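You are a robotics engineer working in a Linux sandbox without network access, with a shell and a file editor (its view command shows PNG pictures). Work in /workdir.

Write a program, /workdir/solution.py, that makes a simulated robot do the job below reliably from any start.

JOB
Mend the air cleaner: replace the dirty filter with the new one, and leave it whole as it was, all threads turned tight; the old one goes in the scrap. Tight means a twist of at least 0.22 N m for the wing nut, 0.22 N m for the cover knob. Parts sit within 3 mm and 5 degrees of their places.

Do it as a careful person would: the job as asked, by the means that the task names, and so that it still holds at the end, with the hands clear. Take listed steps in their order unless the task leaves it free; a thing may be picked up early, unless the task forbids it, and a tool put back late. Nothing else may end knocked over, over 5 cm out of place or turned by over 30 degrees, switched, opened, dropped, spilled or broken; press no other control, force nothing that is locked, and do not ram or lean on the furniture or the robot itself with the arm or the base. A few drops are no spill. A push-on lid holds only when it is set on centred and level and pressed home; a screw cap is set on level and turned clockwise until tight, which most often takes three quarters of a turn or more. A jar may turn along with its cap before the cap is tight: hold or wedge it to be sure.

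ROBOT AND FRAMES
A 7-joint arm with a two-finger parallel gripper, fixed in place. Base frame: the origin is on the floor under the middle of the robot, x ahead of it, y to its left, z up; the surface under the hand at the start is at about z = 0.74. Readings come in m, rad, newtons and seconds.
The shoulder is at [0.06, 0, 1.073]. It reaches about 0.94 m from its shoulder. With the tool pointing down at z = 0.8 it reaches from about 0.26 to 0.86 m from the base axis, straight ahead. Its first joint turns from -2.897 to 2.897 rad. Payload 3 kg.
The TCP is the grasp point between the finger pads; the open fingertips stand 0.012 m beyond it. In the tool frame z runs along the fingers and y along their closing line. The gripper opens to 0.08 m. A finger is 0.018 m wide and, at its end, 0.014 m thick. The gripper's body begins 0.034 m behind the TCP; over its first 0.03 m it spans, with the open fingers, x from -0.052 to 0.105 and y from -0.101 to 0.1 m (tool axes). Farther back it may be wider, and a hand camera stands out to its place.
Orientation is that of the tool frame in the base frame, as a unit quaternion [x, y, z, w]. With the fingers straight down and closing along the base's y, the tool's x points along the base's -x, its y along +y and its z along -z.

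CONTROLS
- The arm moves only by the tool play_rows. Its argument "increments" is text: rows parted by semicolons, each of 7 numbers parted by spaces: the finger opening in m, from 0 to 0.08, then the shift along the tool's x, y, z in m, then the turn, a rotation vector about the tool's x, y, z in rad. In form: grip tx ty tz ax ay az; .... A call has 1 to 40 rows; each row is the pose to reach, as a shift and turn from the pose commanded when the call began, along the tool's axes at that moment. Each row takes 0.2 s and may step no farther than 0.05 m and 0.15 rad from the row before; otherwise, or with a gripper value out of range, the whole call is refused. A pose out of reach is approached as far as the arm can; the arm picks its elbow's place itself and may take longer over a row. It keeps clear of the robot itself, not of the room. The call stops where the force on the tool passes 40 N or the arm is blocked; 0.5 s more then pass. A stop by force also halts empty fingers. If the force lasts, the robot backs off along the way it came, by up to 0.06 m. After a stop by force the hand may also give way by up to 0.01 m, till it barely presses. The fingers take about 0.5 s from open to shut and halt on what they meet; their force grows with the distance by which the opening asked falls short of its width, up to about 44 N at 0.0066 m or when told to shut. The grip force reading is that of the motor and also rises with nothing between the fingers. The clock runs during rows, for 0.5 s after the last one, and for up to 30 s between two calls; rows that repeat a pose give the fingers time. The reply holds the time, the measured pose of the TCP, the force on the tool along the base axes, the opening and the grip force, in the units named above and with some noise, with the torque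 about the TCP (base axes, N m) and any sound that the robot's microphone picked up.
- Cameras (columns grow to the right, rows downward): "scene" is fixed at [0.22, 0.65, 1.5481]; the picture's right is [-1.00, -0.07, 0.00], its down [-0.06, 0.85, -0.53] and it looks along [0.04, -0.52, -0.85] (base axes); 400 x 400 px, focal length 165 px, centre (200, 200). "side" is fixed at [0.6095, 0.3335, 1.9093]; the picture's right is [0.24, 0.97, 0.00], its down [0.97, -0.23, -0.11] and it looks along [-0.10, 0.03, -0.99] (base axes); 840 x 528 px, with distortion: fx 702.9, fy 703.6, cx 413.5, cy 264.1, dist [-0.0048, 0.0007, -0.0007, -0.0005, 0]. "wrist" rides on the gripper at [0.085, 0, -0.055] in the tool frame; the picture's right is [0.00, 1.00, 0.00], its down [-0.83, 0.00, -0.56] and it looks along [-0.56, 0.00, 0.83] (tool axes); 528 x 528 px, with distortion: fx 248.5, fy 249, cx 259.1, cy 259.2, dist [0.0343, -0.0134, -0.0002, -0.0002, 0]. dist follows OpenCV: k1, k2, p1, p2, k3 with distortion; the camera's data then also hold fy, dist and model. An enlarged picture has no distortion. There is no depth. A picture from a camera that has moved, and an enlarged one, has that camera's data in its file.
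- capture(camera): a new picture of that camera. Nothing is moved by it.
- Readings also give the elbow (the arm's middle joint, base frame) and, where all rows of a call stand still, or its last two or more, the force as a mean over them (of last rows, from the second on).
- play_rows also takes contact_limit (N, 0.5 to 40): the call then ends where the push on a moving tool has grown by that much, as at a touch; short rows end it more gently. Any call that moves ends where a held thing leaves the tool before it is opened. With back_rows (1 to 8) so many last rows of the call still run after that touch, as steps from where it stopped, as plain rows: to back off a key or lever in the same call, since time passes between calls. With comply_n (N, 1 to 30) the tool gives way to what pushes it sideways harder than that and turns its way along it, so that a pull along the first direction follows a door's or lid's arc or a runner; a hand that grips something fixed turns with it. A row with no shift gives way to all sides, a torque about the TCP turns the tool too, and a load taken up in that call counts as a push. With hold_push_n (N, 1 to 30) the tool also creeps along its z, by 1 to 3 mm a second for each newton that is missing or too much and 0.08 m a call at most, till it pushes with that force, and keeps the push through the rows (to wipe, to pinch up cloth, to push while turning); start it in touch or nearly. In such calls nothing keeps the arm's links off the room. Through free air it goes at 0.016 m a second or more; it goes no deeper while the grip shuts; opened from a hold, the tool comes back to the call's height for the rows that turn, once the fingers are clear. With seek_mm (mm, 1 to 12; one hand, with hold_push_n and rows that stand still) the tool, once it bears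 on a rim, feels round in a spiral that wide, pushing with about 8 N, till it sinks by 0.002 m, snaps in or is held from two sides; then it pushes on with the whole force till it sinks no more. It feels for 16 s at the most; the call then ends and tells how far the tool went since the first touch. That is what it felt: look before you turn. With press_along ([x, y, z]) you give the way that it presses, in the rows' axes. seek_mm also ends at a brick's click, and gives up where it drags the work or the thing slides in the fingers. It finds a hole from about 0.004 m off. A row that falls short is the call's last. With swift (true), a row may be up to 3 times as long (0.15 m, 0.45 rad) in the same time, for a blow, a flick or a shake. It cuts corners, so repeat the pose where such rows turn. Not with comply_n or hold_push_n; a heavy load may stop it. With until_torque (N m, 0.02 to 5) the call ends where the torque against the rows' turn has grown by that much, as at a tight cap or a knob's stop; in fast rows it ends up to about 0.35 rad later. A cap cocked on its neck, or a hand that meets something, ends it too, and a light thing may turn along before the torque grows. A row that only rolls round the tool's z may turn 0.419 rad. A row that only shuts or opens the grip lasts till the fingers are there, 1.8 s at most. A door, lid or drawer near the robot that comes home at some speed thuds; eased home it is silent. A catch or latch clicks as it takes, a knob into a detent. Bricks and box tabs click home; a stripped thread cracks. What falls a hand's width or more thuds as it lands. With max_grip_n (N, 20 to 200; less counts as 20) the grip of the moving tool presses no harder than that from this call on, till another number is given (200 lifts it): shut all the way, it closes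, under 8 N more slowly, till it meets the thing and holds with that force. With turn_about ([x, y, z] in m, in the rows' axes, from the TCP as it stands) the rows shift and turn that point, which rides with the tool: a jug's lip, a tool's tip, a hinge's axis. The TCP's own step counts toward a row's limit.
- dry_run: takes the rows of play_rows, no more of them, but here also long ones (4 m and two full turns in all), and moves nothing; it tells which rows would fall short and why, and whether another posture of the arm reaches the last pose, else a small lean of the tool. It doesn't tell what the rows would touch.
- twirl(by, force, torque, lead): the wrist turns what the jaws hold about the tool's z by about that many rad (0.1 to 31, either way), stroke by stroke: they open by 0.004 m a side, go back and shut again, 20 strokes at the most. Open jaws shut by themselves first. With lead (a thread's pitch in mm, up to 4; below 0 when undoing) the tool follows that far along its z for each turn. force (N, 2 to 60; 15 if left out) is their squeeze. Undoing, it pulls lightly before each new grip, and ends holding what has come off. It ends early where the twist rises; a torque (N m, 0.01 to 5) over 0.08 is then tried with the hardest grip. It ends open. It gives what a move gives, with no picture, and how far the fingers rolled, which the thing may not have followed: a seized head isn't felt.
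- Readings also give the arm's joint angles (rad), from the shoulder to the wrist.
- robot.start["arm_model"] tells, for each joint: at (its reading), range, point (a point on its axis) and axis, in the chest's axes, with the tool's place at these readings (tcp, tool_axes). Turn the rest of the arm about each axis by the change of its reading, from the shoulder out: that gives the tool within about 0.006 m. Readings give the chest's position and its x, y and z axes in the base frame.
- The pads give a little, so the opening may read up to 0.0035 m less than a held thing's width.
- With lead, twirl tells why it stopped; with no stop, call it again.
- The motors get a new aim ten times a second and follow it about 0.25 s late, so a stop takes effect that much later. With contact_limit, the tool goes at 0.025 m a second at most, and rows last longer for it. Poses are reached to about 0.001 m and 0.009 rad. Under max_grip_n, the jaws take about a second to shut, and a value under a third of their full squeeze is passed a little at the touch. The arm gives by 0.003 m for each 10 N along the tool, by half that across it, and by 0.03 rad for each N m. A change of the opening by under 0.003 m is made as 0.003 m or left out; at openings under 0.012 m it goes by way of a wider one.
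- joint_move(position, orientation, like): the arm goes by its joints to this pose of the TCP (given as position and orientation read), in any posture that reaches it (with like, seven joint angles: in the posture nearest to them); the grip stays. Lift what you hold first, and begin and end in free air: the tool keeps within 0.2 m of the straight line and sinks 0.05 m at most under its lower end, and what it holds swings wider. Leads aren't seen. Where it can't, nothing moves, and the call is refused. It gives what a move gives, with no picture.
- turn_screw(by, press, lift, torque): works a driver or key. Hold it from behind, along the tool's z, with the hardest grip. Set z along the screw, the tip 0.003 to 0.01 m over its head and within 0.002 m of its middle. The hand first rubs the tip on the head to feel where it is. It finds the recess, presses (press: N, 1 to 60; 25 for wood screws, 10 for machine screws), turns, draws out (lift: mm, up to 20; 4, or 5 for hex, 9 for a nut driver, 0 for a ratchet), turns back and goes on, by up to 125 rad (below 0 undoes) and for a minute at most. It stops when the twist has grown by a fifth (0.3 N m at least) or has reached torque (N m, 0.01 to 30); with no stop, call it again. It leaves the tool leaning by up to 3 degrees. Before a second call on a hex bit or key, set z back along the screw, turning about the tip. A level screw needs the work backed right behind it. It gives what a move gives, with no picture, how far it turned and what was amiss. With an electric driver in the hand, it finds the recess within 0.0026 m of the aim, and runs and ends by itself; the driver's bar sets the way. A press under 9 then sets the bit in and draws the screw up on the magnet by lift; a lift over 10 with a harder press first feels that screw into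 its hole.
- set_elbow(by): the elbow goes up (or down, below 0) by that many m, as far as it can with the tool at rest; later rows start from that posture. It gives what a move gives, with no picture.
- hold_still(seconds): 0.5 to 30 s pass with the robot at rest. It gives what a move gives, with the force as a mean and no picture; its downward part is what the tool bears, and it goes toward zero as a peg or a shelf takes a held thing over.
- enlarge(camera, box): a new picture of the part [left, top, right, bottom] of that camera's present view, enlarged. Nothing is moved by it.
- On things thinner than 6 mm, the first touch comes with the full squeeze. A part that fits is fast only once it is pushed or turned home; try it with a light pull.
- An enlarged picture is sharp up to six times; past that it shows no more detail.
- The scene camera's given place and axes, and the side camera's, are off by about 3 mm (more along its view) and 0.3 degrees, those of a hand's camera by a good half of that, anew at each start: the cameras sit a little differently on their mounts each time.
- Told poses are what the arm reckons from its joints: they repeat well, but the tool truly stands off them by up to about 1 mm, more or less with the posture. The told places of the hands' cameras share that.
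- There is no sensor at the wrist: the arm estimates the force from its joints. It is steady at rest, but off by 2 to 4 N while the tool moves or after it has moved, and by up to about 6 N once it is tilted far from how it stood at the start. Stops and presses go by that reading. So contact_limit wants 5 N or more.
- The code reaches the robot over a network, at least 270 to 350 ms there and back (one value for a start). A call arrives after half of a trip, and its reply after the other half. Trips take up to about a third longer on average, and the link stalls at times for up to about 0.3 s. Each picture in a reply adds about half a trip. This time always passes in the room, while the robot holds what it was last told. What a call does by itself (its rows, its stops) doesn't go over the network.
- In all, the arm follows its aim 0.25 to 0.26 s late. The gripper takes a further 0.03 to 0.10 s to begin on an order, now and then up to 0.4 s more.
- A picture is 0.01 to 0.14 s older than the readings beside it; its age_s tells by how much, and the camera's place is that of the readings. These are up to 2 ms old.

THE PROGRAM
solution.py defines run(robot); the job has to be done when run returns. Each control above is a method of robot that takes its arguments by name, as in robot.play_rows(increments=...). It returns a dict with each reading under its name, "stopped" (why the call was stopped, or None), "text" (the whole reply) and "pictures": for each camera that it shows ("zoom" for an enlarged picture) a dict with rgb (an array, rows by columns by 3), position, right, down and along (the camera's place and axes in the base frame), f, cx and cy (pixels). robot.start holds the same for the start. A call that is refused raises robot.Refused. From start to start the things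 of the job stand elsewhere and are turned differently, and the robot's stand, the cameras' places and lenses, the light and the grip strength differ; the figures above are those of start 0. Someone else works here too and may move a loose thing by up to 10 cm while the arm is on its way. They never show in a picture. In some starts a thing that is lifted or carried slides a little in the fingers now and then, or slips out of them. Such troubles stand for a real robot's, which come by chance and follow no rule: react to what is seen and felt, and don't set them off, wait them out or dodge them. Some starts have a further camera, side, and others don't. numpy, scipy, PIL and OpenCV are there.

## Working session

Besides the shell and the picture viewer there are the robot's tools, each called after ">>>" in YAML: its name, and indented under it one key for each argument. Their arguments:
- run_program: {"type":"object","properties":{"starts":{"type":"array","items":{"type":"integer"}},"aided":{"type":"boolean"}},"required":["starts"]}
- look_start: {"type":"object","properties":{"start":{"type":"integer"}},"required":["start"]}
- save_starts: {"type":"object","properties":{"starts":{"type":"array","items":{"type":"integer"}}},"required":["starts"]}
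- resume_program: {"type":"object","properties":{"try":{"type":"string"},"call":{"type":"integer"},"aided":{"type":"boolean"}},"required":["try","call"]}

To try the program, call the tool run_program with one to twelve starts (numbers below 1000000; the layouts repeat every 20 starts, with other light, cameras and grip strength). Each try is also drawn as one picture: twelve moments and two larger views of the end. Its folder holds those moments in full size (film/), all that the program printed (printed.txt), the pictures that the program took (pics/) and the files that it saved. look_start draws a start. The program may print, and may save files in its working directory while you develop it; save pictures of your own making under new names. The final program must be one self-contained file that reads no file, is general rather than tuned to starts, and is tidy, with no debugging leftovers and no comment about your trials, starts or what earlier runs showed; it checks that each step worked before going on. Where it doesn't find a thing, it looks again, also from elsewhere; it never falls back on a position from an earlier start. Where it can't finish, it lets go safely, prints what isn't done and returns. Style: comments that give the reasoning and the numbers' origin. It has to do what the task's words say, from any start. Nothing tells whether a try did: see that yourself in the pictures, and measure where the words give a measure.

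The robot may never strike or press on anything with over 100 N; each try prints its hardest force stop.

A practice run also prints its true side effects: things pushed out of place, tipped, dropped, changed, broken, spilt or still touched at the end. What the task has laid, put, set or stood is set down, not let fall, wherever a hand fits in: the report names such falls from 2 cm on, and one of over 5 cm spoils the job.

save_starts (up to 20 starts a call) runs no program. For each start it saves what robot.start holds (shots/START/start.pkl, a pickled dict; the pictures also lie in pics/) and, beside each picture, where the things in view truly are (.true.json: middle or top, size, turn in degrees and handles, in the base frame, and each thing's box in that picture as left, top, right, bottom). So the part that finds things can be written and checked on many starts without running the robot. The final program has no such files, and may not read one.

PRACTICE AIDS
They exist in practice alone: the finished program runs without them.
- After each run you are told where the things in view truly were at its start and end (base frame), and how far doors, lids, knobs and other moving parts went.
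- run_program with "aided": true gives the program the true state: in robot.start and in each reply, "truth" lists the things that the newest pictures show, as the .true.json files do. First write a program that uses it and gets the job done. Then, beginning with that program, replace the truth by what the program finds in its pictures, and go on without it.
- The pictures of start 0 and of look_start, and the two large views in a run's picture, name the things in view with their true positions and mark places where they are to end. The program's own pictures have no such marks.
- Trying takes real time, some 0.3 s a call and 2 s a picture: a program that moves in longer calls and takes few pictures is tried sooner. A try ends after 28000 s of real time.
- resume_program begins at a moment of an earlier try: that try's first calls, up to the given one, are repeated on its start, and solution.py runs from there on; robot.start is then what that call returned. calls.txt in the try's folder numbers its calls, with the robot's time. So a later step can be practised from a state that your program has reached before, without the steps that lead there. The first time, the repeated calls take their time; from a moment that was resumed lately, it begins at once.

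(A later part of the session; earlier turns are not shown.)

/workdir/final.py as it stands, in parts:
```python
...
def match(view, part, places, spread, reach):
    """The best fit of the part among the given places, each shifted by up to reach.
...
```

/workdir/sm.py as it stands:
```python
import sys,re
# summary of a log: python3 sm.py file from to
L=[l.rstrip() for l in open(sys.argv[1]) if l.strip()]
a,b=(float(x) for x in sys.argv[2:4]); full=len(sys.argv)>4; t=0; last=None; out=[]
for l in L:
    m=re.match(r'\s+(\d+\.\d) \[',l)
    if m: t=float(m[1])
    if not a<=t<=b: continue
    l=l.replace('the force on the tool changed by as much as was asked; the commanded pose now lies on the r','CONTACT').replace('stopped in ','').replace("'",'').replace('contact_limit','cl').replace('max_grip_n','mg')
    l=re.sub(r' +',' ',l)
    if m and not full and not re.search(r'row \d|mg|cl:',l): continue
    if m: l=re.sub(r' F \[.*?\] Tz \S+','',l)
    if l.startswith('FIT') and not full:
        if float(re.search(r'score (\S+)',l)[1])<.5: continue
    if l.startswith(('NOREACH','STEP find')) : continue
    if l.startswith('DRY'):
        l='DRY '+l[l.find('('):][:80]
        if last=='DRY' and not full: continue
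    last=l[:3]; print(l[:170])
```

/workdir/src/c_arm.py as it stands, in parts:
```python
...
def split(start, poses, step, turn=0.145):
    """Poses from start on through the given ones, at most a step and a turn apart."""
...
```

```bash
cd /workdir && for d in runs/031_*; do echo == $d; awk '/^ +[0-9]+\.[0-9] \[/{t=$1} /^(DROPPED|cover knob:|filter cover:|wing nut:|new filter:|TESTMOVE|STEP make_room)/{print t, $0}' $d/printed.txt | cut -c1-110 | awk '{k=$0; sub(/^[^ ]* /,"",k); if(k==p){n++}else{if(n)print "   (+" n ")"; n=0; print}; p=k} END{if(n)print "   (+" n ")"}' | grep -v make_room | awk '{k=$0; sub(/^[^ ]* /,"",k); if(k==p){n++}else{if(n)print "   (+" n ")"; n=0; print}; p=k}' | head -34; done
```

```text
== runs/031_start0
89.1 DROPPED new filter tilt 179 [0.395 0.106 0.753]
365.1 DROPPED cover knob tilt 4 [0.385 0.17  0.738]
399.6 DROPPED cover knob tilt 65 [0.376 0.091 0.755]
408.0 cover knob: it is not where it was
536.4 DROPPED filter cover tilt 120 [0.526 0.272 0.777]
563.6 filter cover: no pose of the hand reaches it
   (+11)
928.5 DROPPED wing nut tilt 1 [0.422 0.172 0.749]
991.4 DROPPED wing nut tilt 122 [0.439 0.309 0.75 ]
991.4 wing nut: no pose of the hand reaches it
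== runs/031_start13
79.4 DROPPED new filter tilt 1 [0.279 0.543 0.754]
280.2 DROPPED cover knob tilt 56 [0.422 0.378 0.756]
331.4 DROPPED cover knob tilt 57 [0.278 0.531 0.752]
440.7 DROPPED filter cover tilt 118 [0.32  0.549 0.776]
467.4 filter cover: no pose of the hand reaches it
515.9 filter cover: it is not where it was
555.0 DROPPED filter cover tilt 177 [0.337 0.579 0.771]
942.5 DROPPED wing nut tilt 173 [0.299 0.513 0.758]
959.9 wing nut: something is in the way of the fingers
   (+9)
1213.7 wing nut: no pose of the hand reaches it
   (+1)
== runs/031_start16
84.2 DROPPED new filter tilt 180 [0.419 0.445 0.754]
514.5 cover knob: the cover knob is nowhere to be seen
   (+11)
2687.9 DROPPED filter cover tilt 117 [0.382 0.572 0.778]
2721.4 filter cover: it is not where it was
2764.8 DROPPED filter cover tilt 119 [0.365 0.553 0.776]
3058.1 DROPPED wing nut tilt 108 [0.344 0.604 0.747]
3071.5 wing nut: something is in the way of the fingers
   (+11)
== runs/031_start2
85.2 DROPPED new filter tilt 1 [0.438 0.153 0.753]
297.4 DROPPED cover knob tilt 88 [0.569 0.149 0.756]
297.4 cover knob: no pose of the hand reaches it
   (+11)
508.7 DROPPED filter cover tilt 176 [0.384 0.2   0.77 ]
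642.4 filter cover: the filter cover is nowhere to be seen
672.4 filter cover: the fingers did not get it
713.8 DROPPED filter cover tilt 176 [0.421 0.136 0.77 ]
1111.2 DROPPED wing nut tilt 121 [0.5   0.125 0.747]
1138.6 wing nut: no pose of the hand reaches it
1349.9 wing nut: it cannot be taken straight
1388.7 wing nut: the wing nut is nowhere to be seen
   (+2)
1610.3 DROPPED wing nut tilt 122 [0.44  0.195 0.747]
1623.3 wing nut: something is in the way of the fingers
   (+10)
1876.6 wing nut: no pose of the hand reaches it
== runs/031_start5
82.1 DROPPED new filter tilt 2 [0.315 0.391 0.756]
262.5 cover knob: it is not where it was
304.0 DROPPED cover knob tilt 90 [0.601 0.232 0.755]
362.8 cover knob: no pose of the hand reaches it
412.4 DROPPED cover knob tilt 55 [0.306 0.519 0.756]
544.4 DROPPED filter cover tilt 0 [0.347 0.45  0.771]
572.8 DROPPED filter cover tilt 177 [0.315 0.519 0.771]
640.5 filter cover: no pose of the hand reaches it
   (+11)
1184.8 DROPPED wing nut tilt 1 [0.319 0.485 0.749]
1209.0 wing nut: no pose of the hand reaches it
== runs/031_start8
83.4 DROPPED new filter tilt 91 [0.241 0.493 0.768]
313.7 DROPPED cover knob tilt 56 [0.266 0.551 0.755]
341.7 cover knob: no pose of the hand reaches it
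   (+6)
480.6 DROPPED cover knob tilt 66 [0.318 0.459 0.754]
495.0 cover knob: something is in the way of the fingers
517.7 cover knob: it lies otherwise than it seemed
560.0 cover knob: no pose of the hand reaches it
622.7 filter cover: no pose of the hand reaches it
701.1 DROPPED filter cover tilt 119 [0.282 0.593 0.777]
728.5 filter cover: no pose of the hand reaches it
   (+11)
1100.9 DROPPED wing nut tilt 120 [0.292 0.472 0.747]
1171.2 DROPPED wing nut tilt 121 [0.218 0.521 0.747]
1171.2 wing nut: no pose of the hand reaches it
```

```bash
cd /workdir; echo ---0; python3 sm.py runs/031_start0/printed.txt 530 580 | head -24; echo ---8; python3 sm.py runs/031_start8/printed.txt 695 735 | head -20; echo ---5;  python3 sm.py runs/031_start5/printed.txt 570 645 | head -40
```

```text
---0
FIT 71 filter cover 48 score 0.76 [0.5439 0.2949 0.7934] tilt 120.5 ERR [ 1.5 0.5 -1.4] truetilt 120 yaw 0
DROPPED filter cover tilt 120 [0.526 0.272 0.777]
STEP make_room filter cover 536.4
CHOSE [0.445 0.326 0.769] [150. 35. 0.] room 0.019
FIT 72 new filter 1 score 0.94 [0.4464 0.3259 0.7387] tilt 0.7 ERR [-0.5 0. -1.4] truetilt 0 yaw 0
 550.4 [0.4441 0.3276 0.7687] [147.8 35. 0. ] {cl: 5} -> [0.4442, 0.3277, 0.7688] g 0.0739 0.0 q [ 18 -79 44 -34]
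 552.5 [0.4441 0.3276 0.7687] [147.8 35. 0. ] {mg: 200} -> [0.4442, 0.3278, 0.769] g 0.0536 43.9 q [ 19 -79 44 -34]
FIT 73 new filter 7 score 0.86 [0.4463 0.3262 0.7389] tilt 0.3 ERR [-0.6 0.2 -1.1] truetilt 0 yaw 0
INHAND [-14. -0.1 26.6] [35. -0.3]
CHOSE [0.346 0.331 0.77 ] [150. 35. 0.] room 0.074
FIT 74 new filter 7 score 0.87 [0.3479 0.3292 0.7599] tilt 0.4 ERR [-0.9 0.2 -1.1] truetilt 0 yaw 0
INHAND [-14.1 -0.1 26.6] [35.2 -0.3]
 560.9 [0.3456 0.3306 0.7581] [147.8 35. 0. ] {cl: 5} -> [0.3456, 0.3315, 0.7689] g 0.0536 43.7 q [ 23 -77 46 -24] row 7: CONTACTo
FIT 75 new filter 1 score 0.95 [0.3478 0.3295 0.7384] tilt 0.5 ERR [-1.1 -0.5 -1.6] truetilt 0 yaw 0
filter cover: no pose of the hand reaches it
UNWOUND 571.8 [ 0.428 0.124 1.155 -0.002 -0.002 -0. ] [0.25, -0.543, 0.063, 2.386, 0.033, 1.295, 0.297] time_s: 571.8|position: [0.428, 0.1241, 1.1553]|orientation: [0.00
FIT 77 filter cover 1 score 0.75 [0.5441 0.2947 0.7932] tilt 120.4 ERR [ 1.6 0.3 -1.5] truetilt 120 yaw 0
STEP make_room filter cover 575.8
filter cover: no pose of the hand reaches it
---8
FIT 100 new filter 2 score 0.79 [0.1776 0.5983 0.7384] tilt 1.3 ERR [-0.4 1.7 -1.6] truetilt 0 yaw 0
FIT 102 filter cover 48 score 0.71 [0.2823 0.6219 0.7931] tilt 119.3 ERR [ 0.8 1.1 -0.6] truetilt 119 yaw 0
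DROPPED filter cover tilt 119 [0.282 0.593 0.777]
STEP make_room filter cover 701.1
CHOSE [0.175 0.598 0.768] [150. 35. 0.] room 0.024
FIT 103 new filter 1 score 0.94 [0.1777 0.5968 0.7392] tilt 1.1 ERR [-0.2 0.1 -0.8] truetilt 0 yaw 0
 715.9 [0.175 0.5966 0.7693] [194.9 35. 0. ] {cl: 5} -> [0.1752, 0.5962, 0.7687] g 0.0739 0.1 q [ 21 -81 45 -47]
 717.7 [0.175 0.5966 0.7693] [194.9 35. 0. ] {mg: 200} -> [0.1747, 0.5962, 0.7692] g 0.055 37.0 q [ 21 -81 45 -47]
FIT 104 new filter 7 score 0.86 [0.1777 0.5967 0.7396] tilt 0.4 ERR [-0.2 -0.3 -0.4] truetilt 0 yaw 0
INHAND [-14.4 -0.3 26.1] [35.6 -0.3]
CHOSE [0.106 0.518 0.77 ] [150. 36. 0.] room 0.080
FIT 105 new filter 7 score 0.87 [0.1088 0.5185 0.76 ] tilt 0.4 ERR [-0.1 -0.4 -1. ] truetilt 0 yaw 0
INHAND [-14.5 -0.3 26.2] [35.6 -0.3]
 726.0 [0.1059 0.5184 0.7579] [194.9 35.6 0. ] {cl: 5} -> [0.1058, 0.5181, 0.7692] g 0.055 36.8 q [ 24 -83 47 -35] row 8: CONTACTo
FIT 106 new filter 1 score 0.94 [0.1091 0.5191 0.7392] tilt 0.4 ERR [ 0. 0.1 -0.8] truetilt 0 yaw 0
filter cover: no pose of the hand reaches it
UNWOUND 738.1 [-0.064 0.468 1.062 -0. 0.002 0.002] [0.944, -0.269, 0.843, 2.29, 0.234, 1.047, 1.649] time_s: 738.1|position: [-0.0643, 0.4678, 1.0615]|orientation: [0.0, 
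---5
FIT 84 filter cover 2 score 0.76 [0.3157 0.5204 0.8036] tilt 177.2 ERR [ 2.4 0.8 -2.3] truetilt 180 yaw 0
DROPPED filter cover tilt 177 [0.315 0.519 0.771]
CHOSE [0.296 0.483 0.802] [107. 40. -4.] room 0.027
FIT 85 filter cover 1 score 0.64 [0.3136 0.5178 0.8034] tilt 174.2 ERR [-2.7 -0.7 -2.4] truetilt 180 yaw 0
 585.1 [0.2932 0.4809 0.802 ] [154.5 40. -4.5] {cl: 5} -> [0.2937, 0.4807, 0.8016] g 0.0224 0.1 q [133 -10 41 -66]
 586.3 [0.2932 0.4809 0.802 ] [154.5 40. -4.5] {mg: 200} -> [0.2926, 0.4807, 0.802] g 0.004 31.9 q [133 -10 41 -66]
CHOSE [0.133 0.696 0.786] [ 3. -40. 0.] room 0.049
 598.2 [0.1327 0.696 0.7738] [ 49.5 -40. 0. ] {cl: 5} -> [0.1333, 0.696, 0.7881] g 0.0039 32.3 q [136 61 3 8] row 6: CONTACTo
FIT 92 filter cover 48 score 0.68 [0.144 0.7322 0.793 ] tilt 119.7 ERR [ 0.9 2.4 -1.4] truetilt 120 yaw 0
FIT 108 filter cover 48 score 0.68 [0.1439 0.732 0.7916] tilt 118.5 ERR [ 1.2 2.1 -2.1] truetilt 120 yaw 0
FIT 109 filter cover 686 score 0.50 [0.3751 0.5386 0.7806] tilt 6.8 ERR [ 200.2 -197.7 35.4] truetilt 120 yaw 0
FIT 111 filter cover 48 score 0.66 [0.6696 0.5896 0.7831] tilt 89.8 ERR [ 501.2 -179.3 5.2] truetilt 120 yaw 0
STEP make_room filter cover 640.5
filter cover: no pose of the hand reaches it
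```

```bash
cd /workdir && echo ---5; python3 sm.py runs/031_start5/printed.txt 640 660 full | cut -c1-150| head -14; echo ---5nut; python3 sm.py runs/031_start5/printed.txt 1180 1225 | head -20; echo ---13; python3 sm.py runs/031_start13/printed.txt 935 990 | head -16; echo ---16; python3 sm.py runs/031_start16/printed.txt 3055 3100 | head -14; echo ---2;  python3 sm.py runs/031_start2/printed.txt 1608 1655 | head -14
```

```text
---5
 640.5 [0.1524 0.5409 1.02 ] [46.6 0. 0. ] -> [0.1517, 0.5411, 1.0199] g 0.0796 0.1 q [115 8 55 28]
FIT 106 filter cover 1 score 0.13 [0.1567 0.6801 0.7855] tilt 94.3 ERR [ 7.3 -31.1 5. ] truetilt 120 yaw 0
FIT 107 filter cover 1 score 0.35 [0.4074 0.5473 0.7852] tilt 1.5 ERR [ 236.3 -187.9 40.1] truetilt 120 yaw 0
FIT 108 filter cover 2 score 0.32 [0.1611 0.7347 0.8018] tilt 177.4 ERR [-10.8 -0.1 -9.1] truetilt 120 yaw 0
FIT 108 filter cover 48 score 0.68 [0.1439 0.732 0.7916] tilt 118.5 ERR [ 1.2 2.1 -2.1] truetilt 120 yaw 0
FIT 108 filter cover 686 score 0.37 [0.1726 0.7211 0.778 ] tilt 33.2 ERR [-14.9 -22.4 27.6] truetilt 120 yaw 0
FIT 109 filter cover 2 score 0.42 [0.3856 0.5426 0.8088] tilt 179.0 ERR [ 215.2 -193.2 -2.2] truetilt 120 yaw 0
FIT 109 filter cover 48 score 0.29 [0.3772 0.5506 0.7963] tilt 122.9 ERR [ 230.3 -199.1 0.4] truetilt 120 yaw 0
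FIT 109 filter cover 686 score 0.50 [0.3751 0.5386 0.7806] tilt 6.8 ERR [ 200.2 -197.7 35.4] truetilt 120 yaw 0
FIT 110 filter cover 2 score 0.00 [0.4504 0.6735 0.806 ] tilt 176.8 ERR [280.8 -63.8 -4.9] truetilt 120 yaw 0
FIT 110 filter cover 48 score 0.00 [0.4784 0.6868 0.7916] tilt 112.8 ERR [326.5 -25.5 0.8] truetilt 120 yaw 0
FIT 110 filter cover 686 score 0.00 [0.3101 0.6553 0.8872] tilt 94.0 ERR [ 158.7 -107.1 106.8] truetilt 120 yaw 0
FIT 111 filter cover 2 score 0.00 [0.6686 0.5542 0.7403] tilt 5.6 ERR [ 497.2 -185. -4.8] truetilt 120 yaw 0
FIT 111 filter cover 48 score 0.66 [0.6696 0.5896 0.7831] tilt 89.8 ERR [ 501.2 -179.3 5.2] truetilt 120 yaw 0
---5nut
FIT 249 wing nut 60 score 0.77 [0.3184 0.4848 0.7399] tilt 0.7 ERR [ 0.5 -0.1 -0.1] truetilt 0 yaw 0
DROPPED wing nut tilt 1 [0.319 0.485 0.749]
STEP make_room wing nut 1184.8
CHOSE [0.228 0.534 0.77 ] [150. 35. 0.] room 0.041
FIT 250 new filter 1 score 0.86 [0.2299 0.535 0.74 ] tilt 1.8 ERR [-0.6 0.2 0. ] truetilt 180 yaw 0
 1197.9 [0.2279 0.5346 0.7701] [196.6 35. 0. ] {cl: 5} -> [0.2285, 0.5346, 0.7703] g 0.074 0.1 q [ -4 -81 28 -45]
 1199.6 [0.2279 0.5346 0.7701] [196.6 35. 0. ] {mg: 200} -> [0.2281, 0.5344, 0.7701] g 0.0541 31.6 q [ -4 -81 27 -45]
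FIT 251 new filter 7 score 0.78 [0.2302 0.5351 0.7398] tilt 0.1 ERR [ 0.2 0.1 -0.2] truetilt 180 yaw 0
INHAND [-14.7 -0.3 25.9] [34.7 0.1]
CHOSE [0.171 0.533 0.77 ] [150. 35. 0.] room 0.051
FIT 252 new filter 7 score 0.78 [0.1734 0.5343 0.7591] tilt 0.6 ERR [-0.7 0.2 -0.9] truetilt 180 yaw 0
INHAND [-14.9 -0.4 26.1] [34.3 0.4]
 1206.6 [0.1714 0.5335 0.7582] [196.6 34.7 0. ] {cl: 5} -> [0.1713, 0.5339, 0.77] g 0.0541 31.6 q [ -2 -78 31 -43] row 7: CONTACTo
FIT 253 new filter 1 score 0.85 [0.1739 0.5342 0.7401] tilt 0.9 ERR [-0.2 -0.6 0.1] truetilt 180 yaw 0
wing nut: no pose of the hand reaches it
UNWOUND 1218.3 [ 0.164 0.533 1.129 -0.002 -0.004 -0. ] [1.185, -0.052, 0.19, 1.979, 0.007, 1.213, 1.374] time_s: 1218.3|position: [0.1639, 0.5329, 1.1293]|orientation: [0
FIT 255 scrap tray 30 score 0.78 [0.5684 0.39 0.7374] tilt 1.1 ERR [ 2.4 0.7 -2.6] truetilt 0 yaw 1
FIT 256 wing nut 30 score 0.75 [0.319 0.4853 0.7394] tilt 0.6 ERR [ 1. 0.3 -0.6] truetilt 0 yaw 0
STEP make_room wing nut 1222.2
CHOSE [0.332 0.382 0.761] [0. 0. 0.] room 0.037
---13
FIT 129 wing nut 60 score 0.66 [0.3008 0.5156 0.7598] tilt 173.0 ERR [-1.3 -0.3 1.9] truetilt 180 yaw -5
FIT 129 wing nut 2436 score 0.75 [0.2988 0.5121 0.7673] tilt 173.3 ERR [-2.7 -4. 9.3] truetilt 180 yaw -1
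DROPPED wing nut tilt 173 [0.299 0.513 0.758]
CHOSE [0.299 0.513 0.757] [ 82. -25. 0.] room -0.005
FIT 130 wing nut 30 score 0.68 [0.3039 0.5133 0.76 ] tilt 177.9 ERR [ 2. -4. 2.] truetilt 180 yaw 4
 958.6 [0.304 0.513 0.7552] [130.7 -25. -0. ] {cl: 5} -> [0.3054, 0.5112, 0.7605] g 0.056 0.1 q [ 41 -19 14 -68] row 9: CONTACTo
 959.9 [0.304 0.513 0.7552] [130.7 -25. 0. ] {cl: 5} -> [0.3057, 0.5113, 0.7606] g 0.056 0.0 q [ 41 -19 14 -68] row 2: CONTACTo
wing nut: something is in the way of the fingers
UNWOUND 968.9 [ 0.062 0.424 1.134 -0.002 0.002 -0.002] [1.098, -0.459, 0.407, 2.335, 0.188, 1.236, 1.405] time_s: 968.9|position: [0.0621, 0.4244, 1.1335]|orientation: [0
FIT 132 wing nut 30 score 0.74 [0.3004 0.5145 0.7622] tilt 174.5 ERR [-1.2 -1.8 4.2] truetilt 180 yaw -1
CHOSE [0.301 0.515 0.755] [ 81. -25. 0.] room -0.007
FIT 133 wing nut 30 score 0.73 [0.3006 0.5181 0.757 ] tilt 177.4 ERR [-1.2 0.7 -1. ] truetilt 180 yaw -1
 984.0 [0.3009 0.5177 0.7552] [125.9 -25. 0. ] {cl: 5} -> [0.3024, 0.5154, 0.7602] g 0.056 0.1 q [ 17 48 17 -111] row 9: CONTACTo
 985.3 [0.3009 0.5177 0.7552] [125.9 -25. 0. ] {cl: 5} -> [0.3023, 0.5153, 0.7602] g 0.056 0.1 q [ 17 48 17 -111] row 2: CONTACTo
wing nut: something is in the way of the fingers
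UNWOUND 994.6 [ 0.063 0.424 1.134 -0.002 -0. 0.004] [1.086, -0.459, 0.415, 2.334, 0.19, 1.241, 1.401] time_s: 994.6|position: [0.0627, 0.4241, 1.1337]|orientation: [0.001
---16
FIT 623 scrap tray 30 score 0.76 [0.6387 0.4607 0.7377] tilt 0.8 ERR [ 2.8 0.5 -2.3] truetilt 0 yaw 0
FIT 625 wing nut 144 score 0.84 [0.3486 0.597 0.7493] tilt 107.5 ERR [ 0.8 1.2 -0.4] truetilt 108 yaw 0
DROPPED wing nut tilt 108 [0.344 0.604 0.747]
CHOSE [0.34 0.611 0.755] [82. 20. 0.] room -0.009
FIT 626 wing nut 30 score 0.81 [0.3473 0.5965 0.7489] tilt 107.1 ERR [-0.3 0.8 -0.7] truetilt 108 yaw -1
 3070.2 [0.3387 0.6103 0.7549] [125.3 20. 0. ] {cl: 5} -> [0.332, 0.6195, 0.7864] g 0.0557 0.0 q [ 41 -54 73 -28] row 3: CONTACTo
 3071.5 [0.3387 0.6103 0.7549] [125.3 20. 0. ] {cl: 5} -> [0.3318, 0.6194, 0.7864] g 0.0557 0.1 q [ 41 -54 73 -28] row 2: CONTACTo
wing nut: something is in the way of the fingers
UNWOUND 3079.8 [ 0.055 0.408 1.132 -0.004 0. -0. ] [1.155, -0.506, 0.367, 2.382, 0.185, 1.243, 1.422] time_s: 3079.8|position: [0.0548, 0.4078, 1.1325]|orientation: [0.00
FIT 628 scrap tray 30 score 0.70 [0.64 0.4615 0.7375] tilt 0.9 ERR [ 3.9 1.3 -2.5] truetilt 0 yaw 1
FIT 629 wing nut 30 score 0.85 [0.349 0.6005 0.7495] tilt 121.2 ERR [ 1.1 1.4 -1.7] truetilt 122 yaw 0
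CHOSE [0.34 0.612 0.752] [85. 0. 0.] room -0.008
FIT 630 wing nut 30 score 0.77 [0.3482 0.5992 0.7519] tilt 122.0 ERR [0.3 0.1 0.6] truetilt 122 yaw 0
 3095.2 [0.339 0.6103 0.7525] [129.4 0. 0. ] {cl: 5} -> [0.3386, 0.6112, 0.7843] g 0.0557 0.1 q [ 10 -11 39 -57] row 3: CONTACTo
---2
FIT 255 wing nut 144 score 0.80 [0.441 0.1873 0.7518] tilt 121.6 ERR [ 0.4 -2. 0.6] truetilt 122 yaw 1
DROPPED wing nut tilt 122 [0.44 0.195 0.747]
CHOSE [0.44 0.202 0.752] [95. 0. 0.] room -0.004
FIT 256 wing nut 30 score 0.77 [0.4409 0.1881 0.7525] tilt 121.9 ERR [ 0.5 -1.3 1.2] truetilt 122 yaw 1
 1622.0 [0.44 0.2025 0.7525] [93.5 0. 0. ] {cl: 5} -> [0.4404, 0.2021, 0.7849] g 0.0555 0.1 q [ 25 -34 16 -41] row 3: CONTACTo
 1623.3 [0.44 0.2025 0.7525] [93.5 0. 0. ] {cl: 5} -> [0.4406, 0.2021, 0.785] g 0.0555 0.0 q [ 26 -34 16 -41] row 2: CONTACTo
wing nut: something is in the way of the fingers
UNWOUND 1630.6 [ 0.355 -0.22 1.118 0.008 -0.006 0.006] [-0.532, -0.602, -0.094, 2.524, -0.059, 1.211, -0.597] time_s: 1630.6|position: [0.3549, -0.2201, 1.1183]|orientati
FIT 258 wing nut 30 score 0.81 [0.4411 0.1876 0.7521] tilt 121.8 ERR [ 0.6 -1.7 0.9] truetilt 122 yaw 1
CHOSE [0.44 0.202 0.752] [95. 0. 0.] room -0.005
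FIT 259 wing nut 30 score 0.77 [0.4409 0.1881 0.7523] tilt 121.9 ERR [ 0.5 -1.2 1.1] truetilt 122 yaw 0
 1645.7 [0.4401 0.2026 0.7525] [93.3 0. 0. ] {cl: 5} -> [0.441, 0.203, 0.7846] g 0.0555 0.1 q [ 15 -20 14 -50] row 3: CONTACTo
 1647.0 [0.4401 0.2026 0.7525] [93.3 0. 0. ] {cl: 5} -> [0.4413, 0.2031, 0.7847] g 0.0555 0.0 q [ 15 -20 14 -50] row 2: CONTACTo
wing nut: something is in the way of the fingers
```

```bash
cd /workdir && python3 sm.py runs/031_start2/printed.txt 505 714 | cut -c1-140 | head -60; grep -h CHOSE runs/028*/printed.txt | awk '{print $NF}' | sort -n | head -30 | tr '\n' ' '
```

```text
FIT 73 filter cover 2 score 0.72 [0.3863 0.2018 0.8029] tilt 175.8 ERR [ 0.4 -0.6 -3. ] truetilt 180 yaw 0
DROPPED filter cover tilt 176 [0.384 0.2 0.77 ]
CHOSE [0.35 0.223 0.8 ] [ 59. -35. -2.] room 0.036
FIT 74 filter cover 1 score 0.68 [0.3848 0.2025 0.8055] tilt 179.1 ERR [ 0.5 1.1 -0.5] truetilt 180 yaw 0
 521.6 [0.3488 0.2242 0.8015] [ 58.9 -35. -0. ] {cl: 5} -> [0.3487, 0.2236, 0.8016] g 0.0214 0.0 q [ 13 149 20 -170]
 522.9 [0.3488 0.2242 0.8015] [ 58.9 -35. -0. ] {mg: 200} -> [0.3488, 0.2237, 0.8016] g 0.004 28.2 q [ 13 149 20 -170]
FIT 75 filter cover 7 score 0.89 [0.3854 0.2055 0.8058] tilt 179.4 ERR [ 0.7 0.2 -0.2] truetilt 180 yaw 0
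INHAND [ -4.8 -41. -1.4] [145. -0.4]
CHOSE [0.518 0.38 0.787] [75. 55. 0.] room 0.047
FIT 76 filter cover 7 score 0.87 [0.5589 0.3723 0.8024] tilt 89.6 ERR [ 0.7 -0.4 0.2] truetilt 89 yaw 0
INHAND [ -4.7 -41. -1.4] [144.6 -0. ]
 537.6 [0.5183 0.3801 0.7745] [73.9 55. 0. ] {cl: 5} -> [0.5183, 0.3799, 0.7858] g 0.004 28.3 q [-47 16 105 -41] row 7: CONTACTo
FIT 80 new filter 2 score 0.75 [0.4707 0.2363 0.7398] tilt 0.8 ERR [ 2.8 1.5 -0.2] truetilt 0 yaw 0
FIT 83 filter cover 2 score 0.61 [0.5345 0.2768 0.8045] tilt 177.4 ERR [ 3.1 2.2 -1.5] truetilt 180 yaw 0
FIT 83 filter cover 686 score 0.61 [0.5346 0.2769 0.8043] tilt 177.4 ERR [ 3.3 2.3 -1.7] truetilt 180 yaw 0
FIT 86 filter cover 48 score 0.55 [ 0.7792 -0.003 0.7848] tilt 89.5 ERR [ 242.6 -309.3 12.1] truetilt 180 yaw 0
FIT 91 filter cover 2 score 0.51 [0.5311 0.2768 0.8031] tilt 179.1 ERR [ 1.1 2.3 -2.9] truetilt 180 yaw 0
CHOSE [0.543 0.317 0.799] [-14. -40. 1.] room 0.027
FIT 96 filter cover 1 score 0.86 [0.5317 0.2735 0.8053] tilt 179.8 ERR [ 1.6 -0.6 -0.7] truetilt 180 yaw 0
 590.0 [0.5433 0.3138 0.8012] [-15.9 -40. 0.3] {cl: 5} -> [0.5435, 0.3143, 0.8016] g 0.022 0.1 q [-54 -37 0 105]
 591.7 [0.5433 0.3138 0.8012] [-15.9 -40. 0.3] {mg: 200} -> [0.5434, 0.3143, 0.8015] g 0.0037 27.5 q [-54 -37 0 105]
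FIT 97 filter cover 7 score 0.77 [0.5339 0.2741 0.8055] tilt 178.9 ERR [ 1. -0.6 -1. ] truetilt 179 yaw 0
INHAND [ -4. -41. -2.] [140.4 -0.7]
CHOSE [0.355 0.108 0.785] [120. 55. 0.] room 0.034
FIT 98 filter cover 7 score 0.80 [0.3886 0.1323 0.8028] tilt 85.5 ERR [ 1.1 0.9 -1.1] truetilt 85 yaw 0
INHAND [ -4.1 -40.9 -1.9] [140.3 -0.7]
 605.0 [0.355 0.1084 0.7736] [119.1 55. 0. ] {cl: 5} -> [0.355, 0.1084, 0.7842] g 0.0037 27.8 q [ 21 -76 63 -6] row 7: CONTACTo
FIT 103 filter cover 2 score 0.57 [0.3773 0.0782 0.798 ] tilt 172.3 ERR [ -5.4 6. -11.7] truetilt 119 yaw 0
FIT 103 filter cover 48 score 0.84 [0.3677 0.0875 0.7902] tilt 118.0 ERR [ 3.6 -1.6 -2.3] truetilt 119 yaw 0
CHOSE [0.409 0.055 0.767] [-31. 50. -15.] room 0.005
FIT 104 filter cover 1 score 0.90 [0.3631 0.0884 0.791 ] tilt 118.6 ERR [-1.1 -0.4 -1.9] truetilt 119 yaw 0
 628.5 [0.404 0.0566 0.7675] [-31.3 50. -15.5] {cl: 5} -> [0.404, 0.0564, 0.7669] g 0.0738 0.0 q [-2 40 63 -1]
 630.2 [0.404 0.0566 0.7675] [-31.3 50. -15.5] {mg: 200} -> [0.404, 0.0563, 0.7668] g 0.0515 28.2 q [-2 40 63 -1]
FIT 105 filter cover 7 score 0.90 [0.3609 0.0903 0.7941] tilt 119.6 ERR [-0.5 -0.3 -1.2] truetilt 120 yaw 0
INHAND [56.2 0.4 24.7] [-69.2 -0.3]
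CHOSE [0.415 0.097 0.816] [-30. -40. 0.] room 0.044
 639.9 [0.4146 0.0973 0.8042] [-31.3 -40. 0. ] {cl: 5} -> [0.4151, 0.0978, 0.8148] g 0.0512 28.2 q [-58 17 -18 70] row 7: CONTACTo
DRY (row 2: the arm would meet the robots body; short by 0.028 m and 0.0 rad; anothe
filter cover: the filter cover is nowhere to be seen
UNWOUND 657.0 [ 0.354 -0.222 1.119 0.006 0. 0.006] [-0.531, -0.6, -0.096, 2.52, -0.065, 1.216, -0.593] time_s: 657.0|position: [0.3542, -0.2
FIT 109 filter cover 1 score 0.76 [0.3887 0.1182 0.7378] tilt 0.6 ERR [ 2.3 -1.8 -2.2] truetilt 0 yaw 0
CHOSE [0.388 0.118 0.797] [0. 0. 0.] room 0.059
FIT 110 filter cover 1 score 0.81 [0.3872 0.12 0.7389] tilt 0.4 ERR [ 0.9 0. -1.1] truetilt 0 yaw 0
 671.3 [0.3868 0.1201 0.7979] [-1. 0. 0.] {cl: 5} -> [0.3868, 0.1202, 0.7973] g 0.0741 0.0 q [ 28 -28 9 41]
 672.4 [0.3868 0.1201 0.7979] [-1. 0. 0.] {mg: 200} -> [0.3866, 0.1205, 0.7992] g 0.0558 0.0 q [ 28 -28 10 41] row 1: the force on the tool 
filter cover: the fingers did not get it
UNWOUND 679.2 [ 0.354 -0.221 1.118 0.006 0.002 0.006] [-0.55, -0.597, -0.079, 2.52, -0.054, 1.216, -0.602] time_s: 679.2|position: [0.3545, 
FIT 112 filter cover 1 score 0.77 [0.3892 0.1183 0.738 ] tilt 0.7 ERR [ 1.8 -1.5 -2. ] truetilt 0 yaw 0
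CHOSE [0.389 0.119 0.797] [-30. 0. 0.] room 0.059
FIT 113 filter cover 1 score 0.83 [0.3877 0.1191 0.7388] tilt 0.5 ERR [ 0.5 -0.7 -1.2] truetilt 0 yaw 0
 693.8 [0.3874 0.1195 0.7978] [-31. 0. 0.] {cl: 5} -> [0.3883, 0.1191, 0.798] g 0.0738 0.1 q [ 34 -35 11 76]
 695.5 [0.3874 0.1195 0.7978] [-31. 0. 0.] {mg: 200} -> [0.3884, 0.1195, 0.7988] g 0.0515 28.2 q [ 34 -35 10 76]
FIT 114 filter cover 7 score 0.88 [0.3871 0.1199 0.7391] tilt 0.4 ERR [-0. 0.1 -0.9] truetilt 0 yaw 0
INHAND [ 1.4 0.1 59.3] [0.2 0.1]
FIT 117 filter cover 2 score 0.72 [0.4226 0.1368 0.8029] tilt 176.1 ERR [ 1.7 -1.4 -3. ] truetilt 180 yaw 0
DROPPED filter cover tilt 176 [0.421 0.136 0.77 ]
CHOSE [0.386 0.158 0.8 ] [ 59. -35. -2.] room 0.053
0.000 0.000 0.000 0.000 0.000 0.006 0.007 0.008 0.009 0.010 0.010 0.011 0.016 0.016 0.016 0.016 0.016 0.016 0.016 0.022 0.022 0.028 0.029 0.029 0.029 0.029 0.030 0.031 0.032 0.033 
```

```bash
cd /workdir && grep -E "^ +(66[0-9]|67[0-4]|69[2-6])\.[0-9] " runs/031_start2/printed.txt | cut -c1-330; grep -n "passed its limit" runs/031_start2/printed.txt | cut -c1-250; python3 - <<'EOF'
import re,glob,numpy as np
# forearm: q6 for level hand against reach
R=[]
for f in glob.glob('/workdir/runs/031*/printed.txt'):
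    for l in open(f):
        m=re.match(r'\s+\d+\.\d \[(.*?)\] \[(.*?)\].* q \[(.*?)\]',l)
        if m:
            p=np.array(m[1].split(),float); a=np.array(m[2].split(),float); q=np.array(m[3].split(),float)
            if abs(a[1])<2 and abs(a[2])<2 and p[2]<.82: R.append((np.hypot(*p[:2]),p[2],*q))
R=np.array(R)
for r in np.arange(.38,.8,.04):
    s=R[(R[:,0]>=r)&(R[:,0]<r+.04)]
    if len(s): print('%.2f'%r,len(s),'z %.3f'%s[:,1].mean(),'q6',np.percentile(s[:,4],[0,50,100]),'q3',np.percentile(s[:,2],[0,50,100]))
EOF
```

```text
    661.6 [0.3453 0.1043 1.02  ] [-1.  0.  0.]  -> [0.3452, 0.1051, 1.0196] F [0.9, 0.5, 1.8] Tz 0.13 g 0.08 0.1 q [27 22 61  3]  
    666.9 [0.3881 0.1182 0.8418] [-1.  0.  0.]  -> [0.388, 0.1192, 0.842] F [-1.4, 1.4, 1.6] Tz 0.35 g 0.0741 0.0 q [43  6 17 17]  
    668.6 [0.3868 0.1201 0.8329] [-1.  0.  0.]  -> [0.3869, 0.1199, 0.833] F [-0.3, 0.3, 3.0] Tz 0.25 g 0.0741 0.2 q [43  2 15 20]  
    671.3 [0.3868 0.1201 0.7979] [-1.  0.  0.] {'contact_limit': 5} -> [0.3868, 0.1202, 0.7973] F [-0.2, 0.6, 2.2] Tz 0.09 g 0.0741 0.0 q [ 28 -28   9  41]  
    672.4 [0.3868 0.1201 0.7979] [-1.  0.  0.] {'max_grip_n': 200} -> [0.3866, 0.1205, 0.7992] F [1.1, 1.7, 2.0] Tz 0.07 g 0.0558 0.0 q [ 28 -28  10  41] stopped in row 1: the force on the tool passed its limit at 40 N (the readings are from after the stop); the c 
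    673.7 [0.3866 0.1205 0.7992] [-0.9  0.   0. ]  -> [0.3868, 0.1204, 0.7985] F [2.0, 0.2, 1.3] Tz -0.02 g 0.0738 0.1 q [ 28 -28  10  41]  
    674.8 [0.3866 0.1205 0.8292] [-0.9  0.   0. ]  -> [0.3875, 0.1205, 0.8282] F [2.2, -0.2, 0.5] Tz 0.11 g 0.0738 0.0 q [43 -3 14 23]  
    693.8 [0.3874 0.1195 0.7978] [-31.   0.   0.] {'contact_limit': 5} -> [0.3883, 0.1191, 0.798] F [0.5, 0.1, 0.8] Tz 0.27 g 0.0738 0.1 q [ 34 -35  11  76]  
    695.5 [0.3874 0.1195 0.7978] [-31.   0.   0.] {'max_grip_n': 200} -> [0.3884, 0.1195, 0.7988] F [0.4, -0.5, 5.8] Tz 0.13 g 0.0515 28.2 q [ 34 -35  10  76]  
447:    672.4 [0.3868 0.1201 0.7979] [-1.  0.  0.] {'max_grip_n': 200} -> [0.3866, 0.1205, 0.7992] F [1.1, 1.7, 2.0] Tz 0.07 g 0.0558 0.0 q [ 28 -28  10  41] stopped in row 1: the force on the tool passed its limit at 40 N (the readings are from afte
817:   1375.2 [0.4173 0.1163 0.7532] [49.4  5.   0. ] {'contact_limit': 5} -> [0.4171, 0.1166, 0.7542] F [1.3, 0.6, 1.4] Tz 0.15 g 0.0555 0.0 q [ 14 -38  14  -2] stopped in row 9: the force on the tool passed its limit at 40 N (the readings are from 
0.38 14 z 0.792 q6 [ 5.  10.5 14. ] q3 [ 11.  33. 143.]
0.42 23 z 0.779 q6 [ 3.  8. 13.] q3 [-17.   4. 145.]
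0.46 62 z 0.783 q6 [11. 15. 20.] q3 [-16.  16.  33.]
0.50 63 z 0.780 q6 [ 9. 22. 68.] q3 [-110.   -2.  146.]
0.54 28 z 0.784 q6 [21. 25. 34.] q3 [  1.  21. 138.]
0.58 34 z 0.786 q6 [23. 31. 39.] q3 [-21.   8.  42.]
0.62 15 z 0.787 q6 [33. 36. 76.] q3 [ 20. 102. 148.]
0.66 57 z 0.782 q6 [37. 39. 52.] q3 [-15.  10. 144.]
0.70 31 z 0.784 q6 [35. 46. 53.] q3 [-48.  10. 142.]
```

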